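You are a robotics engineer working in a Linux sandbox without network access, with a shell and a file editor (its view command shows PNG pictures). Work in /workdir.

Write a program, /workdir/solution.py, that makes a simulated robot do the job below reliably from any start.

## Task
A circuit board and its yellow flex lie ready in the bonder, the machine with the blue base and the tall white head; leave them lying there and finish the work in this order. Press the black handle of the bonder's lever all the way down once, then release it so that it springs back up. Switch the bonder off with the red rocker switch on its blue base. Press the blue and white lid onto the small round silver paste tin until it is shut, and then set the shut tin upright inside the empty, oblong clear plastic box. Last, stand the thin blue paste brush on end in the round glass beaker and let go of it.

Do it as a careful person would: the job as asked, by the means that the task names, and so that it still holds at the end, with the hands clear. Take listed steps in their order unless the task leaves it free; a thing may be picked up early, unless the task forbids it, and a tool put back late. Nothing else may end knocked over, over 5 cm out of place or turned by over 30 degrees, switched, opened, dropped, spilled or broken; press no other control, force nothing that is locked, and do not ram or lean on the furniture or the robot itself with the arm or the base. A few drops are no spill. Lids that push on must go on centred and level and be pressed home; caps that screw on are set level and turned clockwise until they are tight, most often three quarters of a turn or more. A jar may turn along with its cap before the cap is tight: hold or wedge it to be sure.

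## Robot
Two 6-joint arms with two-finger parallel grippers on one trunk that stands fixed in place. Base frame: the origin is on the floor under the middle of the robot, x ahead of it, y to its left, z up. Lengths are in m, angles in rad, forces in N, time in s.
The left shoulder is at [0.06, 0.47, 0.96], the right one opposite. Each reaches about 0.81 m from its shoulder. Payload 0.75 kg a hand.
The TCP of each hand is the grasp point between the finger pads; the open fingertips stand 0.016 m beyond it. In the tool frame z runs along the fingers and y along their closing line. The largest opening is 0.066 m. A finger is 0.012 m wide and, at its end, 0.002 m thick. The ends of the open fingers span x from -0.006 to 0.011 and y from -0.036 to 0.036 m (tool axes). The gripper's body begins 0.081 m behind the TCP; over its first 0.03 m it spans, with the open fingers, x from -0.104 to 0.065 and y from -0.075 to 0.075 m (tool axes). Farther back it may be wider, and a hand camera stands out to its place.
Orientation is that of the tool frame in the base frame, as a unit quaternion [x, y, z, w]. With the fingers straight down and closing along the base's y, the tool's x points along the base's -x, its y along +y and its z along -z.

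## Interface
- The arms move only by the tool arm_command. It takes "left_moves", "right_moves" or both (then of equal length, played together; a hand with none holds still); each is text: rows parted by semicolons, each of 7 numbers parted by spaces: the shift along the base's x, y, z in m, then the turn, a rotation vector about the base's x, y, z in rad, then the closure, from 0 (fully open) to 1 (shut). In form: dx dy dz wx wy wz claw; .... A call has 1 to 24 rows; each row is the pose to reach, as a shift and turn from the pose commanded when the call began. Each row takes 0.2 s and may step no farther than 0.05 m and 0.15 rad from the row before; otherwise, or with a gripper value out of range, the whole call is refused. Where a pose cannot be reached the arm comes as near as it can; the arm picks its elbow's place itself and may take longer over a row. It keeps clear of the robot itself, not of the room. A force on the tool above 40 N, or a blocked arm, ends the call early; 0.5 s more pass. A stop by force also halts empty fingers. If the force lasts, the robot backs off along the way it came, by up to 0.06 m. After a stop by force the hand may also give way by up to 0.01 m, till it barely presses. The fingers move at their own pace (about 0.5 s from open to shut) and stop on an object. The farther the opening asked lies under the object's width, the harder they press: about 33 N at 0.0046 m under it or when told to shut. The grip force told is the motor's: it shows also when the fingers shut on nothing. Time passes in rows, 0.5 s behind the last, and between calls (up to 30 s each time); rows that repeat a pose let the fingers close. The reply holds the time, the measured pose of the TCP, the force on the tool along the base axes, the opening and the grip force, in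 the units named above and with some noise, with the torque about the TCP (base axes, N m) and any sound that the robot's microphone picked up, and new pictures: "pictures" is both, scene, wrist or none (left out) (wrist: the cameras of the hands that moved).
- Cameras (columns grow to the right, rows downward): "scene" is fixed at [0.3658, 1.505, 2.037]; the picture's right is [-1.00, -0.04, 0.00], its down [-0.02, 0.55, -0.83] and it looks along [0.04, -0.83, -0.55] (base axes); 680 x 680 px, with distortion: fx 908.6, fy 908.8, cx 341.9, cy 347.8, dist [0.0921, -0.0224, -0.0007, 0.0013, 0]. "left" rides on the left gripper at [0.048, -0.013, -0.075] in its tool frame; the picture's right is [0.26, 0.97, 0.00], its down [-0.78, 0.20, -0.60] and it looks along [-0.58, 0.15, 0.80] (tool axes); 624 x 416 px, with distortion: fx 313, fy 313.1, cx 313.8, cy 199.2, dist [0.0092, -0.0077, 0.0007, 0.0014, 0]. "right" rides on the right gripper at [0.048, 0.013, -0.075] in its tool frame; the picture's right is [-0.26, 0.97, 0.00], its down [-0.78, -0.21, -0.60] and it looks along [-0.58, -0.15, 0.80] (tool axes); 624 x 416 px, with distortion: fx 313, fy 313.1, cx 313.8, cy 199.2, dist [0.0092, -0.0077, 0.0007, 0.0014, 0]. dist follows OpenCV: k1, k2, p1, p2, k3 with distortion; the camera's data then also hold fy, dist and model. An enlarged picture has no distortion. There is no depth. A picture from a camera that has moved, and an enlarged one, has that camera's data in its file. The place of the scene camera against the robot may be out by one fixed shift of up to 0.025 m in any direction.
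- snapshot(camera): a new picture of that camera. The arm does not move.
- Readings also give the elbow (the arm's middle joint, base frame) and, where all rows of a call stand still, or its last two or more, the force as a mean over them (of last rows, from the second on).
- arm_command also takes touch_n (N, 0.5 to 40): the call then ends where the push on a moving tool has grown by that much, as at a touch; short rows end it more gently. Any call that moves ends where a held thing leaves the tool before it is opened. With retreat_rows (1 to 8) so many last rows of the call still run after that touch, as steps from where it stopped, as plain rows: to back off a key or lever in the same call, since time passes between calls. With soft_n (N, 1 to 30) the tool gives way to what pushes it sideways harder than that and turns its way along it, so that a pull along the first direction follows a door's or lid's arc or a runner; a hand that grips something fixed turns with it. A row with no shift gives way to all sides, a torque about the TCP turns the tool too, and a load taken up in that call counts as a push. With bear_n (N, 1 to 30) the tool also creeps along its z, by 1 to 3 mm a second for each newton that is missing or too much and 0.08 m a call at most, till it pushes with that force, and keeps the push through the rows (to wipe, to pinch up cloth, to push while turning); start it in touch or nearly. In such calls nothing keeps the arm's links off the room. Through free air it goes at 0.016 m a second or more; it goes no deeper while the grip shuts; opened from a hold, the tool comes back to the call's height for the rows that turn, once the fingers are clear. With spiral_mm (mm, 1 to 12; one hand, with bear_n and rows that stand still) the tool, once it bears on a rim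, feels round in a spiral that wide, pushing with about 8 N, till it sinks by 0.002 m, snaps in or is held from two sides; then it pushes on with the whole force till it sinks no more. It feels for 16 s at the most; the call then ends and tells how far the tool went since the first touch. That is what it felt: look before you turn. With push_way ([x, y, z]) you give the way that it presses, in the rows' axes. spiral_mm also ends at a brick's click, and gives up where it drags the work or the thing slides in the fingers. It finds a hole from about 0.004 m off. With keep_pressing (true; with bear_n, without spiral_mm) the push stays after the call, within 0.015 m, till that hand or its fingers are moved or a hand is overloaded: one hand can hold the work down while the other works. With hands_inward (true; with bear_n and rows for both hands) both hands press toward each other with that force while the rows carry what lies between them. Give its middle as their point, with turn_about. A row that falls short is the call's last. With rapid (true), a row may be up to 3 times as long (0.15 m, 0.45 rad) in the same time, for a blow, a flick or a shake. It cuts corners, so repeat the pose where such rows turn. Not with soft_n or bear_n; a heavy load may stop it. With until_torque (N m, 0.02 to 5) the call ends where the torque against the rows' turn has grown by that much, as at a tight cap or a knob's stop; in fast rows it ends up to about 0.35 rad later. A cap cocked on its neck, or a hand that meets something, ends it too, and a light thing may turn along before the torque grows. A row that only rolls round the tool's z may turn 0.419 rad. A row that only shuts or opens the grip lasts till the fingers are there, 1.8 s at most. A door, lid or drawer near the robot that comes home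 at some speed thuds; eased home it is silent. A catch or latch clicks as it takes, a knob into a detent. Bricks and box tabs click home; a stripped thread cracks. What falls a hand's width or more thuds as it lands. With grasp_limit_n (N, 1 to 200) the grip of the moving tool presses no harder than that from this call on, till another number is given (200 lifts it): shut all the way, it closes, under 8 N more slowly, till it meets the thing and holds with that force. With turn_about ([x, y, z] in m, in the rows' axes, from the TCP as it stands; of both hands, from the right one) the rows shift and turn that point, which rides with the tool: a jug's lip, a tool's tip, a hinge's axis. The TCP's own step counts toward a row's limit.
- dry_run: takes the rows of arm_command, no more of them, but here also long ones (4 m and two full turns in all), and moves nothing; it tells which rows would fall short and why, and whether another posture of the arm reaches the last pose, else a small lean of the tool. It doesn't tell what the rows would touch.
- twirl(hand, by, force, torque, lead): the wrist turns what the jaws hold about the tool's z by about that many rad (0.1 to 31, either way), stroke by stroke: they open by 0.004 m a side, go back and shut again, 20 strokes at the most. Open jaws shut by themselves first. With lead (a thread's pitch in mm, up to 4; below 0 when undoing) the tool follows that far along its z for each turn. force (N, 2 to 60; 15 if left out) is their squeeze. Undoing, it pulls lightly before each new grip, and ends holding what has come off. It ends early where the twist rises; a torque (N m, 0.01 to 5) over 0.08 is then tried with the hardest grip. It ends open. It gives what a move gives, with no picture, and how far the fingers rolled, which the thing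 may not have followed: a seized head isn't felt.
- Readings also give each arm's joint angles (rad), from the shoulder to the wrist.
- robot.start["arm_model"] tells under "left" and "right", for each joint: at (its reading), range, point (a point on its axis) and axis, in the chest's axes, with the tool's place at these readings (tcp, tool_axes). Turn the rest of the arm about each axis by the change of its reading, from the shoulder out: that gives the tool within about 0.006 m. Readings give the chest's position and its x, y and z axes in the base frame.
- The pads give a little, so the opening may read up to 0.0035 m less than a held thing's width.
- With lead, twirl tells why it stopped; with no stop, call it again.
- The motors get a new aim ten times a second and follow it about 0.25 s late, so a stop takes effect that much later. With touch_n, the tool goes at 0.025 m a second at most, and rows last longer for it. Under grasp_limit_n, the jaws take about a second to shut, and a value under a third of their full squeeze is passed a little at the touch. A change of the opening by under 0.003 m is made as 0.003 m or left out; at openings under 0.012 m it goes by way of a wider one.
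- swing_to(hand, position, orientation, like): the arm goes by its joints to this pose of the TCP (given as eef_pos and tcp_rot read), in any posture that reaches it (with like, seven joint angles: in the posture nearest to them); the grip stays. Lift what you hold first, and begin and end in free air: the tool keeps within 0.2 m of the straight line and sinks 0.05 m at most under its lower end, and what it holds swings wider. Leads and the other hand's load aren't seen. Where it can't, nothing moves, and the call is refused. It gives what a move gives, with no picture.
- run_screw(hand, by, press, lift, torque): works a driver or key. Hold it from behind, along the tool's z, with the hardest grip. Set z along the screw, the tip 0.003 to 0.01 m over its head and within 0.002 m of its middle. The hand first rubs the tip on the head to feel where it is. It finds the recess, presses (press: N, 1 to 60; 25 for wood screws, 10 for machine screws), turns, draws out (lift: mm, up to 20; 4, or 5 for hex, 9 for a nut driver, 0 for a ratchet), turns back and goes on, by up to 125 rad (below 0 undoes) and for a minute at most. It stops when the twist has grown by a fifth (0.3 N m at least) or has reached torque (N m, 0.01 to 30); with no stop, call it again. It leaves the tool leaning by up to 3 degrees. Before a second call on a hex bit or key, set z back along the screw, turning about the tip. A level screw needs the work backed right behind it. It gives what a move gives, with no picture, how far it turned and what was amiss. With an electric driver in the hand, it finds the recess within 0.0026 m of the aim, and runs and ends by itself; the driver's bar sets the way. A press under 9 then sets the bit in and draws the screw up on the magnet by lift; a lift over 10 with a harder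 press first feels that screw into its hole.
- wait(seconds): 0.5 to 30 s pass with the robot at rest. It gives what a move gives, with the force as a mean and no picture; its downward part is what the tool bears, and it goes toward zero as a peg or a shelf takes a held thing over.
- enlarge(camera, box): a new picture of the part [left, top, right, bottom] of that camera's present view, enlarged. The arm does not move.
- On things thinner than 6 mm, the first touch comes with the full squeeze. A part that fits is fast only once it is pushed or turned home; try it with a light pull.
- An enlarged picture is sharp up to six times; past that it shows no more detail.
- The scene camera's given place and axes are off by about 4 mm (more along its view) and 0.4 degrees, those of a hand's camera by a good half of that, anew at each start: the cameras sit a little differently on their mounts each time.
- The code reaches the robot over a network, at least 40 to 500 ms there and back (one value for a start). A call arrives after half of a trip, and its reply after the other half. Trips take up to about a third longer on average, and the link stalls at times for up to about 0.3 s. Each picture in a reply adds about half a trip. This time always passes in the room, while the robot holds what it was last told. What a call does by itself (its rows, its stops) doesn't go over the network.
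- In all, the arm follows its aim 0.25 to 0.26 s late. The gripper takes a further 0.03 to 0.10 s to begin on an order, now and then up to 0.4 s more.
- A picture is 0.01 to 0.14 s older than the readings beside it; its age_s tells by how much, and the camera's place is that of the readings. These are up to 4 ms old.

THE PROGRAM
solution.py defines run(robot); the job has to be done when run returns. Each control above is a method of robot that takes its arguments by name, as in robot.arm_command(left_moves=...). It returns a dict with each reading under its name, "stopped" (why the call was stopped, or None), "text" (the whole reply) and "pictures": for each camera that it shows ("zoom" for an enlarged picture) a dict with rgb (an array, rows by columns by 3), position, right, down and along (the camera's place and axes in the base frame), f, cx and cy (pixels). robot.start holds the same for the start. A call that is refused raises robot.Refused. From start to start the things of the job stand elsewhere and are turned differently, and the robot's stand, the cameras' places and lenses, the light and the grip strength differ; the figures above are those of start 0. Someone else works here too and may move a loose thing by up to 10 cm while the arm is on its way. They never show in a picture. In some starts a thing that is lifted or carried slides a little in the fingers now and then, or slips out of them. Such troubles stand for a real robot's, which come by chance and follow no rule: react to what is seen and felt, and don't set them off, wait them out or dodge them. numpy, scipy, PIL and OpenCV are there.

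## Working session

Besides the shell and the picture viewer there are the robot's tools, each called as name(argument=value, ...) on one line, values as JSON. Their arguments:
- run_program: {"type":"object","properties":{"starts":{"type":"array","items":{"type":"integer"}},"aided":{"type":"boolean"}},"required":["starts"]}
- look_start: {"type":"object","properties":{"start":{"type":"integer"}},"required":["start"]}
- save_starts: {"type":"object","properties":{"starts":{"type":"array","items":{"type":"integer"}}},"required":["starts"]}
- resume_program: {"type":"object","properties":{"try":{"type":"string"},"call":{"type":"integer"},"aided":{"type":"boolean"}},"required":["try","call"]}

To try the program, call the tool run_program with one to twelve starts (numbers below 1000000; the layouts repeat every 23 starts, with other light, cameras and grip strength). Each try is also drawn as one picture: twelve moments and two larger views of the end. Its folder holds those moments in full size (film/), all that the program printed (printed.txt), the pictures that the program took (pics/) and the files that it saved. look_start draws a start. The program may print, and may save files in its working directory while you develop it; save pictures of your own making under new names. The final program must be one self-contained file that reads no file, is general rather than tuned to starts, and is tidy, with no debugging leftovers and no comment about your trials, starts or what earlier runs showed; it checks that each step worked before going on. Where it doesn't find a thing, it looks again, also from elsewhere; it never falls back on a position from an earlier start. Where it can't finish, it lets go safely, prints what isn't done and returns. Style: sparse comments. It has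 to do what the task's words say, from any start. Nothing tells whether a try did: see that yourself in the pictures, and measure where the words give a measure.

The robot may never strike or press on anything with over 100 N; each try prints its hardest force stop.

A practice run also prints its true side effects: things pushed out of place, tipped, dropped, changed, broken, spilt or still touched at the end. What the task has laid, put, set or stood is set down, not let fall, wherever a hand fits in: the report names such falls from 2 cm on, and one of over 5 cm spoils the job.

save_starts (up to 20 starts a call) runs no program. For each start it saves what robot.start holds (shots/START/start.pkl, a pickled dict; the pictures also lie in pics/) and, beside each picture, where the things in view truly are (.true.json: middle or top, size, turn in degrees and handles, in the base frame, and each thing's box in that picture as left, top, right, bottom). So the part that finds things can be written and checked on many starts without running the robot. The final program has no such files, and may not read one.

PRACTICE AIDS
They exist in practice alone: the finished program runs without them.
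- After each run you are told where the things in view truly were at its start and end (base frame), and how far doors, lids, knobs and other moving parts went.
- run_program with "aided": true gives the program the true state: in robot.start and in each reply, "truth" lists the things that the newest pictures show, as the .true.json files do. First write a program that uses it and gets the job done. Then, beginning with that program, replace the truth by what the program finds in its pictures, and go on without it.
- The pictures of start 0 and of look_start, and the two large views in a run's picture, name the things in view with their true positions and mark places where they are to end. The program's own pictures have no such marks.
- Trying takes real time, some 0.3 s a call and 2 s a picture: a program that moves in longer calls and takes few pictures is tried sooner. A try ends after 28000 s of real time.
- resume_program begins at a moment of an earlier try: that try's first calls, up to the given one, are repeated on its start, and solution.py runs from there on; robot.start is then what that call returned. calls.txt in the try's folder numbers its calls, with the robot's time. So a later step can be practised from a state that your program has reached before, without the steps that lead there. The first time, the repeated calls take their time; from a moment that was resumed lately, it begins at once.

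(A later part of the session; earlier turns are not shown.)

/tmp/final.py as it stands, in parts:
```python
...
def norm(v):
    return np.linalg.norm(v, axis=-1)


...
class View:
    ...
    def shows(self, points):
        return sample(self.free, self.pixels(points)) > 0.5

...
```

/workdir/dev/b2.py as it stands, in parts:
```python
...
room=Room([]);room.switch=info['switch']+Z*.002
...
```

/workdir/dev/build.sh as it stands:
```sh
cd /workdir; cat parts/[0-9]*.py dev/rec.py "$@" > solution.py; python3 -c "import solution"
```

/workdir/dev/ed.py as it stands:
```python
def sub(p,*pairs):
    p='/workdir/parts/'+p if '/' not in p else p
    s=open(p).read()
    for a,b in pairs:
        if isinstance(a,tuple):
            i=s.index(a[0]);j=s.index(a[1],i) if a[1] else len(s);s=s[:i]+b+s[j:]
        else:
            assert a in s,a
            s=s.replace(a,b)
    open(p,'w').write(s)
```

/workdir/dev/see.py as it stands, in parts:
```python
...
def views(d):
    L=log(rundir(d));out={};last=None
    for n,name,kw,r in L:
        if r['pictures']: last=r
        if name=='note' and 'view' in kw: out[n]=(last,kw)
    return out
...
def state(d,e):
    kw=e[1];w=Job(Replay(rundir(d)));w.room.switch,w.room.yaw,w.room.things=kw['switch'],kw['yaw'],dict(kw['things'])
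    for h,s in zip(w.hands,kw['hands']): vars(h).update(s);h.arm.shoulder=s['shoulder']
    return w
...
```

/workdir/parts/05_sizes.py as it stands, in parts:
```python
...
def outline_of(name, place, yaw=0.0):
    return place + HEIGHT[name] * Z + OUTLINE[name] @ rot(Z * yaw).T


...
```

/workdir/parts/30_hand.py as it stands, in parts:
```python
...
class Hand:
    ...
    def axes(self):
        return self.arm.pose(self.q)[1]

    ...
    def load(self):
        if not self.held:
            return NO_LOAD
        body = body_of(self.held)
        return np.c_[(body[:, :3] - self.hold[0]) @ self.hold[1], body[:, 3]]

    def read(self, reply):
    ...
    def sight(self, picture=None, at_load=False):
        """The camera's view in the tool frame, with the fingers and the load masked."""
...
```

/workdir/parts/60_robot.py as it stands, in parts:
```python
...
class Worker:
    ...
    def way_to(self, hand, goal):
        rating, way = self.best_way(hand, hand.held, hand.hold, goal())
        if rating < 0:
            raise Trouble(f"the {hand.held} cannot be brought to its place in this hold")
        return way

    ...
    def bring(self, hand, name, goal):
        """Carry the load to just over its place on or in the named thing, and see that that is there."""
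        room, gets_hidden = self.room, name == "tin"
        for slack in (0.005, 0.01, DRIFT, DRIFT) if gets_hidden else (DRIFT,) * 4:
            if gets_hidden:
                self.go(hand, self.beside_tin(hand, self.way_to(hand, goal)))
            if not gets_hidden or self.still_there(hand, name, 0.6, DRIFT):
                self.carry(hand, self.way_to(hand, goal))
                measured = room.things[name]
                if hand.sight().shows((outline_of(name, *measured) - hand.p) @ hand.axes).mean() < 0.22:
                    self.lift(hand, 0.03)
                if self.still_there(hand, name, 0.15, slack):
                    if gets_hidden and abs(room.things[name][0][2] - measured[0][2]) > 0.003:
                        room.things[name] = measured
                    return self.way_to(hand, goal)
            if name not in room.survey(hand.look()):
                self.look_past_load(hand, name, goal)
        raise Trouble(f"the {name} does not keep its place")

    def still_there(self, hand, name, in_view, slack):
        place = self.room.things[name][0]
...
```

```bash
cd /workdir && export PYTHONPATH=$PYTHONPATH:dev && cat > dev/hid.py <<'EOF'
from see import *
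import re
for d in sorted(glob.glob('runs/03[4-6]_start*')):
    try:
        V=views(d); T=open(d+'/trace.txt').read()
    except Exception as e:
        print(d,e); continue
    out=[]
    for n,side,name in re.findall(r'\[(\d+)\] still_there (\w+) (\w+) 0.150',T):
        n=int(n)
        e=V.get(n+1) or V.get(n)
        if not e: continue
        w=state(d,e); h=getattr(w,side)
        pts=outline_of(name,*w.room.things[name])
        s=[h.sight().shows((pts-(h.p-k*h.axes[:,0]))@h.axes).mean() for k in (0,0.012)]
        out.append(f"{name} {s[0]:.2f}>{s[1]:.2f} lean {np.arccos(-h.axes[2,2]):.2f}")
    print(d[5:],' | '.join(out))
EOF
python3 dev/hid.py
```

```text
runs/034_start500020 [Errno 2] No such file or directory: 'runs/034_start500020/log.pkl'
runs/034_start500021 [Errno 2] No such file or directory: 'runs/034_start500021/log.pkl'
runs/034_start500022 [Errno 2] No such file or directory: 'runs/034_start500022/log.pkl'
runs/034_start500023 [Errno 2] No such file or directory: 'runs/034_start500023/log.pkl'
runs/034_start500024 [Errno 2] No such file or directory: 'runs/034_start500024/log.pkl'
runs/034_start500025 [Errno 2] No such file or directory: 'runs/034_start500025/log.pkl'
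runs/034_start500026 [Errno 2] No such file or directory: 'runs/034_start500026/log.pkl'
runs/034_start500027 [Errno 2] No such file or directory: 'runs/034_start500027/log.pkl'
runs/034_start500028 [Errno 2] No such file or directory: 'runs/034_start500028/log.pkl'
runs/034_start500040 [Errno 2] No such file or directory: 'runs/034_start500040/log.pkl'
runs/034_start500041 [Errno 2] No such file or directory: 'runs/034_start500041/log.pkl'
runs/034_start500042 [Errno 2] No such file or directory: 'runs/034_start500042/log.pkl'
035_start500028 tin 0.49>0.47 lean 0.76 | box 0.34>0.26 lean 0.02
035_start500042 tin 0.24>0.19 lean 0.44 | tin 0.24>0.21 lean 0.46 | tin 0.29>0.26 lean 0.48 | tin 0.28>0.21 lean 0.30 | box 0.27>0.21 lean 0.01
036_start500029 tin 0.56>0.58 lean 0.75 | box 0.31>0.25 lean 0.14
036_start500030 tin 0.31>0.22 lean 0.03 | tin 0.18>0.25 lean 0.04 | tin 0.22>0.24 lean 0.04 | tin 0.28>0.25 lean 0.03 | tin 0.26>0.29 lean 0.01 | box 0.21>0.21 lean 0.01
036_start500031 tin 0.53>0.56 lean 0.74 | tin 0.75>0.53 lean 0.82 | box 0.28>0.21 lean 0.02
036_start500032 tin 0.65>0.58 lean 0.74 | box 0.34>0.27 lean 0.01
036_start500033 tin 0.47>0.47 lean 0.77 | box 0.30>0.23 lean 0.01
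036_start500034 tin 0.51>0.56 lean 0.74 | box 0.27>0.21 lean 0.01
036_start500035 tin 0.51>0.54 lean 0.74 | box 0.30>0.24 lean 0.02
036_start500036 tin 0.40>0.32 lean 0.61 | box 0.33>0.23 lean 0.01
036_start500037 tin 0.60>0.60 lean 0.74 | box 0.26>0.21 lean 0.03
036_start500038 tin 0.47>0.42 lean 0.60 | box 0.28>0.21 lean 0.01
036_start500039 tin 0.29>0.26 lean 0.47 | box 0.31>0.24 lean 0.02
036_start500042 tin 0.28>0.24 lean 0.44 | box 0.27>0.20 lean 0.01
```

```bash
cd /workdir && export PYTHONPATH=$PYTHONPATH:dev && python3 - <<'EOF'
from ed import sub
sub('60_robot.py',
('''        room, gets_hidden = self.room, name == "tin"
''','''        room, gets_hidden, missed = self.room, name == "tin", np.inf
'''),
('''                        room.things[name] = measured
                    return self.way_to(hand, goal)
''','''                        room.things[name] = measured
                    return self.way_to(hand, goal)
                # Missed once more just where it shows from beside, the tin is only hidden by the load.
                if gets_hidden and room.things[name] is measured and norm(measured[0] - missed) < 0.004:
                    return self.way_to(hand, goal)
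                missed = measured[0]
'''))
EOF
sh dev/build.sh dev/trace.py; sed -n '/def bring/,/def still_there/p' parts/60_robot.py; python3 -c "import solution"
```

```text
    def bring(self, hand, name, goal):
        """Carry the load to just over its place on or in the named thing, and see that that is there."""
        room, gets_hidden, missed = self.room, name == "tin", np.inf
        for slack in (0.005, 0.01, DRIFT, DRIFT) if gets_hidden else (DRIFT,) * 4:
            if gets_hidden:
                self.go(hand, self.beside_tin(hand, self.way_to(hand, goal)))
            if not gets_hidden or self.still_there(hand, name, 0.6, DRIFT):
                self.carry(hand, self.way_to(hand, goal))
                measured = room.things[name]
                if hand.sight().shows((outline_of(name, *measured) - hand.p) @ hand.axes).mean() < 0.22:
                    self.lift(hand, 0.03)
                if self.still_there(hand, name, 0.15, slack):
                    if gets_hidden and abs(room.things[name][0][2] - measured[0][2]) > 0.003:
                        room.things[name] = measured
                    return self.way_to(hand, goal)
                # Missed once more just where it shows from beside, the tin is only hidden by the load.
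                if gets_hidden and room.things[name] is measured and norm(measured[0] - missed) < 0.004:
                    return self.way_to(hand, goal)
                missed = measured[0]
            if name not in room.survey(hand.look()):
                self.look_past_load(hand, name, goal)
        raise Trouble(f"the {name} does not keep its place")

    def still_there(self, hand, name, in_view, slack):
```

run_program(starts=[500030])

```text
start 500030: the program ran to its end; ended at 422 s after 199 calls; force stops 0; side effects: none; picture: runs/037_start500030/film.png
truly, at the start (base frame, m): bonder lever middle [0.488, 0.265, 1.205], turned to -0.0 degrees (shut 0.0, open 62.0); bonder heater switch middle [0.475, 0.54, 0.906], turned to 9.0 degrees (shut -9.0, open 9.0); bonding paste tin middle [0.37, 0.168, 0.858], turned 84.0 degrees; chip box top [0.296, 0.407, 0.854], turned 80.0 degrees; paste brush middle [0.245, 0.035, 0.855], turned -75.0 degrees; lab beaker middle [0.359, -0.061, 0.897], turned -174.0 degrees; lidded parts box middle [0.296, 0.407, 0.88], turned 80.0 degrees; bonder head middle [0.56, 0.35, 1.021], slid to 0.0 (shut 0.0, open 0.043); hot bar middle [0.56, 0.35, 0.976], slid to -0.0 (shut 0.0, open 0.003); driver flex middle [0.542, 0.363, 0.913], turned -90.0 degrees; middle of the flex middle [0.542, 0.35, 0.913], turned to 0.0 degrees (shut 0.0, open 80.0); test button middle [0.506, -0.325, 0.894], slid to -0.0 (shut 0.0, open 0.003); preheater dial middle [0.461, -0.65, 0.884], turned to 0.0 degrees (shut 0.0, open 270.0); curled end of the flex middle [0.542, 0.337, 0.915], turned to 1.3 degrees (shut 0.0, open 80.0); bonder middle [0.583, 0.35, 1.03], turned -90.0 degrees; SB-3227 source board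 middle [0.568, 0.35, 0.913], turned -90.0 degrees
truly, at the end (base frame, m): bonder lever middle [0.488, 0.265, 1.205], turned to -0.0 degrees (shut 0.0, open 62.0); bonder heater switch middle [0.475, 0.54, 0.906], turned to -9.0 degrees (shut -9.0, open 9.0); bonding paste tin middle [0.301, 0.404, 0.862], turned 84.0 degrees; chip box top [0.297, 0.407, 0.854], turned 80.0 degrees; paste brush middle [0.387, -0.054, 0.95], turned 21.0 degrees; lab beaker middle [0.359, -0.061, 0.897], turned -174.0 degrees; lidded parts box middle [0.297, 0.407, 0.88], turned 80.0 degrees; paste tin lid middle [0.301, 0.404, 0.869], turned 41.0 degrees; bonder head middle [0.56, 0.35, 1.021], slid to 0.0 (shut 0.0, open 0.043); hot bar middle [0.56, 0.35, 0.976], slid to -0.0 (shut 0.0, open 0.003); driver flex middle [0.542, 0.363, 0.913], turned -90.0 degrees; middle of the flex middle [0.542, 0.35, 0.913], turned to 0.0 degrees (shut 0.0, open 80.0); preheater dial middle [0.461, -0.65, 0.884], turned to 0.0 degrees (shut 0.0, open 270.0); test button middle [0.506, -0.325, 0.894], slid to -0.0 (shut 0.0, open 0.003); curled end of the flex middle [0.542, 0.337, 0.915], turned to 1.3 degrees (shut 0.0, open 80.0); bonder middle [0.583, 0.35, 1.03], turned -90.0 degrees
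truly, parts that move: bonder lever turns from 0 (shut) to 62 (open) degrees: -0 at the start, -0 to 62 on the way, -0 at the end; bonder heater switch turns from -9 (shut) to 9 (open) degrees: 9 at the start, -9 to 9 on the way, -9 at the end; bonder head slides from 0 (shut) to 43 (open) mm: 0 at the start, 0 to 43 on the way, 0 at the end; hot bar slides from 0 (shut) to 3 (open) mm: -0 at the start, -0 to 0.9 on the way, -0 at the end; middle of the flex turns from 0 (shut) to 80 (open) degrees: 0 at the start, 0 to 0 on the way, 0 at the end; test button slides from 0 (shut) to 3 (open) mm: -0 at the start, -0 to -0 on the way, -0 at the end; preheater dial turns from 0 (shut) to 270 (open) degrees: 0 at the start, 0 to 0 on the way, 0 at the end; curled end of the flex turns from 0 (shut) to 80 (open) degrees: 1.3 at the start, 1.3 to 1.3 on the way, 1.3 at the end
All steps are done.
```

```bash
cd /workdir && rm -rf parts_bak11 && cp -r parts parts_bak11 && cat parts/[0-9]*.py > solution.py && awk 'length>120' solution.py; wc -l solution.py; python3 -m pyflakes solution.py 2>&1 | head; grep -n "open(\|pickle\|truth\|imwrite\|np.save\|sleep\|print(" solution.py; grep -n "#" solution.py; cat parts/10_view.py parts/20_kin.py; md5sum solution.py
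```

```text
1790 solution.py
python3.13: No module named pyflakes
1775:            print(f"Trouble: {trouble}")
1790:    print("Not done: " + "; ".join(label for label, _ in steps) if steps else "All steps are done.")
56:# ---------------------------------------------------------------- sizes of the things
64:# The bonder's parts, from its switch: x toward its back, y to the left, z up.
85:# Each loose thing's outline, about its foot. The brush's x runs toward the bristles.
105:# ---------------------------------------------------------------- pictures
219:# ---------------------------------------------------------------- arm geometry
316:# ---------------------------------------------------------------- one arm and its camera
598:# ---------------------------------------------------------------- finding things
761:        # Where glare bleaches the bench too, only its brightness tells the handle.
880:# ---------------------------------------------------------------- free space
1081:# ---------------------------------------------------------------- looking about, picking up, setting down
1083:# Shift, yaw and lean of the left hand's calibration poses, from its home; the right's are mirrored.
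1152:            # Drawing back from the full stretch, the joints' friction alone can read as a stopping force.
1300:        # A thing that was found again where a close look had missed it is only hard to see from close by.
1414:                # Missed once more just where it shows from beside, the tin is only hidden by the load.
1448:# ---------------------------------------------------------------- the job


# ---------------------------------------------------------------- pictures

def blur(image, sigma):
    return cv2.GaussianBlur(np.asarray(image, np.float32), (0, 0), sigma)


def sample(image, pixels):
    grid = np.clip(pixels, -1e4, 1e4).astype(np.float32)
    values = cv2.remap(image, grid.reshape(len(grid), -1, 2), None, cv2.INTER_LINEAR,
                       borderMode=cv2.BORDER_REPLICATE)
    return values.reshape(pixels.shape[:-1] + image.shape[2:])


def camera_axes(picture):
    u, _, vt = np.linalg.svd(np.array([picture[k] for k in ("right", "down", "along")], float).T)
    return u @ vt


class View:
    """A picture with the place of its camera and a mask of what the robot itself hides."""

    def __init__(self, picture, position, axes):
        self.rgb = np.asarray(picture["rgb"], np.float32)
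        self.position, self.axes = np.array(position, float), axes
        self.size = np.array(self.rgb.shape[1::-1])
        self.focal = np.array([picture["f"], picture.get("fy", picture["f"])], float)
        self.middle = np.array([picture["cx"], picture["cy"]], float)
        self.dist = np.array(picture.get("dist", np.zeros(5)), float)
        self.free = np.zeros(self.rgb.shape[:2], np.float32)
        self.free[2:-2, 2:-2] = 1

    def distortion(self, n):
        k1, k2, p1, p2, k3 = self.dist
        x, y = n[..., 0], n[..., 1]
        r2 = np.minimum(x * x + y * y, 3)
        return n * (r2 * (k1 + r2 * (k2 + r2 * k3)))[..., None] + np.stack(
            [2 * p1 * x * y + p2 * (r2 + 2 * x * x), 2 * p2 * x * y + p1 * (r2 + 2 * y * y)], axis=-1)

    def pixels(self, points):
        v = (points - self.position) @ self.axes
        n = v[..., :2] / np.maximum(v[..., 2:], 0.004)
        return (n + self.distortion(n) if self.dist.any() else n) * self.focal + self.middle

    def rays(self, pixels):
        n = seen = (pixels - self.middle) / self.focal
        for _ in range(4):
            n = seen - self.distortion(n)
        return unit(n @ self.axes[:, :2].T + self.axes[:, 2])

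    def on_plane(self, pixels, point, normal=Z):
        rays = self.rays(pixels)
        return self.position + rays * ((point - self.position) @ normal / (rays @ normal))[..., None]

    def scale(self, point):
        """Pixels per metre at that point."""
        return self.focal[0] / max((point - self.position) @ self.axes[:, 2], 0.01)

    def hide(self, points, margin=0):
        hull = cv2.convexHull(np.clip(self.pixels(points), -2e4, 2e4).astype(np.int32))
        cv2.fillConvexPoly(self.free, hull, 0)
        cv2.polylines(self.free, [hull], True, 0, 1 + 2 * int(margin))

    def shows(self, points):
        return sample(self.free, self.pixels(points)) > 0.5

    def frame(self, points):
        """A box of the picture's shape that holds the points with some room to spare."""
        pixels = np.clip(self.pixels(points), 0, self.size)
        size = self.size * np.clip(((np.ptp(pixels, axis=0) * 1.15 + 24) / self.size).max(), 1 / 6, 1)
        corner = np.clip((pixels.min(axis=0) + pixels.max(axis=0) - size) / 2, 0, self.size - size)
        return [int(value) for value in np.r_[corner, corner + size]]

    def chroma(self, first, second, sigma=1.0):
        """Logarithm of the ratio of two colour channels, which shadows change little."""
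        return np.log((blur(self.rgb[..., first], sigma) + 4) / (blur(self.rgb[..., second], sigma) + 4))


def falling_edge(profiles, step):
    width = max(1.0 / step, 1.0)
    return -ndimage.gaussian_filter1d(profiles, width, order=1, axis=1) * width * 2.5


def fit_outline(view, image, outline, guess, spread, reaches, least, response=falling_edge):
    """Fit outline(x) -> (points, tangents), bright on its left, to the image.

    Gives x, the share of the outline that was confirmed and the share that is in view.
    """
    x, confirmed, visible = np.array(guess, float), 0.0, 0.0
    for reach in reaches:
        points, tangents = outline(x)
        pixels = view.pixels(points)
        normals = unit(view.pixels(points + 1e-4 * tangents) - pixels + 1e-12)[:, ::-1] * [-1, 1]
        steps = np.linspace(-reach, reach, 61)
        grid = pixels[:, None] + steps[:, None] * normals[:, None]
        strength = response(sample(image, grid), reach / 30) * (sample(view.free, grid) > 0.5)
        visible = view.shows(points).mean()
        used = (strength.max(axis=1) > least) & view.shows(points)
        if used.sum() < 8:
            return x, 0.0, visible
        edges = (pixels + steps[strength.argmax(axis=1), None] * normals)[used]
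        slack = max(reach / 8, 0.5)

        def misses(y):
            return np.sum((view.pixels(outline(y)[0][used]) - edges) * normals[used], axis=1) / slack

        def residuals(y):
            m = misses(y)
            return np.r_[np.sign(m) * np.sqrt(np.log1p(m * m)), (y - guess) / spread]

        x = least_squares(residuals, x, x_scale=spread, max_nfev=15, xtol=1e-5, ftol=1e-4).x
        confirmed = np.sum(np.abs(misses(x)) < 2.5) / len(points)
    return x, confirmed, visible


# ---------------------------------------------------------------- arm geometry

UPPER_ARM, FOREARM, HAND_LENGTH, ELBOW_OFFSET, FINGERTIP = 0.3059, 0.3, 0.1997, 0.196, 0.016


@functools.cache
def hand_balls(opening, camera_y):
    """Balls (x, y, z, radius) in the tool frame that cover the hand; the fingertips come last."""
    balls = [(0.054, camera_y * 1.1, -0.083, 0.015), (0, 0, -0.125, 0.036), (0, 0, -0.16, 0.036)]
    balls += [(x, y, z, 0.022) for x, z in ((-0.05, -0.12), (-0.075, -0.12), (-0.1, -0.112))
              for y in (-0.014, 0.014)]
    balls += [(x, y, -0.088, 0.017) for x in (-0.02, 0.0, 0.02) for y in (-0.025, 0, 0.025)]
    for side in (-1, 1):
        balls += [(x, side * y, -0.088, 0.015) for x in (-0.012, 0.012) for y in (0.045, 0.064)]
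        for z, spread, radius in ((-0.008, 0.008, 0.006), (-0.022, 0.01, 0.009),
                                  (-0.038, 0.012, 0.013), (-0.058, 0.012, 0.02)):
            balls += [(0.003 + x, side * (opening / 2 + radius), z, radius) for x in (-spread, spread)]
    return np.array(balls + [(0.0045, side * (opening / 2 + 0.002), 0.009, 0.006) for side in (-1, 1)])


class Linkage:
    """Kinematics of one arm: base yaw, shoulder, elbow, forearm roll, wrist pitch, wrist roll."""

    def __init__(self, model, chest):
        self.shoulder = np.array(chest) + model["point"][1]
        self.low, self.high = np.delete(np.array(model["range"]), 2, axis=0).T
        mirror = np.sign(model["axis"][0][2])
        self.signs = np.array([mirror, 1, 1, mirror, 1, mirror])

    def solve(self, p, axes, near=None):
        """Joint angles for a tool pose, or None where it is out of reach."""
        wrist = p - HAND_LENGTH * axes[:, 2]
        d = wrist - self.shoulder
        span = norm(d)
        if not 0.12 < span < UPPER_ARM + FOREARM - 0.003:
            return None
        yaw = bearing(d)
        upper = np.arccos(d[2] / span) - np.arccos(
            (UPPER_ARM ** 2 + span ** 2 - FOREARM ** 2) / (2 * UPPER_ARM * span))
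        bend = np.arccos((span ** 2 - UPPER_ARM ** 2 - FOREARM ** 2) / (2 * UPPER_ARM * FOREARM))
        m = (rot(Z * yaw) @ rot(Y * (upper + bend))).T @ axes
        q = np.array([yaw, upper - ELBOW_OFFSET, bend + ELBOW_OFFSET, np.arctan2(m[1, 2], m[0, 2]),
                      np.arccos(np.clip(m[2, 2], -1, 1)), np.arctan2(m[2, 1], -m[2, 0])])
        if near is not None:
            flipped = q * [1, 1, 1, 1, -1, 1] + [0, 0, 0, np.pi, 0, np.pi]
            q = near + min(wrap(q - near), wrap(flipped - near), key=norm)
        if np.any(q < self.low + 0.03) or np.any(q > self.high - 0.03):
            return None
        return q

    def pose(self, q):
        """Tool position and axes, elbow and wrist at the joint angles q."""
        upper = q[1] + ELBOW_OFFSET
        elbow = self.shoulder + UPPER_ARM * (np.sin(upper) * heading(q[0]) + np.cos(upper) * Z)
        forearm = rot(Z * q[0]) @ rot(Y * (q[1] + q[2]))
        wrist = elbow + FOREARM * forearm[:, 2]
        axes = forearm @ rot(Z * q[3]) @ rot(Y * q[4]) @ rot(Z * q[5])
        return wrist + HAND_LENGTH * axes[:, 2], axes, elbow, wrist

    def jacobian(self, q, point=(0, 0, 0)):
        """Shift of a point of the tool for a turn of each joint."""
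        places = [p + axes @ point for p, axes, _, _ in map(self.pose, [q, *(q + 1e-5 * np.eye(6))])]
        return (np.array(places[1:]) - places[0]).T / 1e-5


def block(centre, yaw, half):
    axes = rot(Z * yaw)

    def distance(points):
        d = np.abs((points - centre) @ axes) - half
        return norm(np.maximum(d, 0)) + np.minimum(d.max(axis=1), 0)
    return distance


def rod(a, b, radius):
    def distance(points):
        t = np.clip((points - a) @ (b - a) / ((b - a) @ (b - a)), 0, 1)
        return norm(points - a - t[:, None] * (b - a)) - radius
    return distance


def post(foot, radius, height):
    return tub(foot, 0.0, np.zeros(2), 0.0, radius, height)


def tub(foot, yaw, half, corner, wall, height):
    """Upright walls that stand on a rectangle with round corners."""
    axes = rot(Z * yaw)

    def distance(points):
        flat = np.abs((points - foot) @ axes)[:, :2] - half + corner
        outside = norm(np.maximum(flat, 0)) + np.minimum(flat.max(axis=1), 0) - corner
        d = np.c_[np.abs(outside) - wall, points[:, 2] - foot[2] - height]
        return norm(np.maximum(d, 0)) + np.minimum(d.max(axis=1), 0)
    return distance
cd10d32f17f0ee6b0787c642535ff971  solution.py
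```

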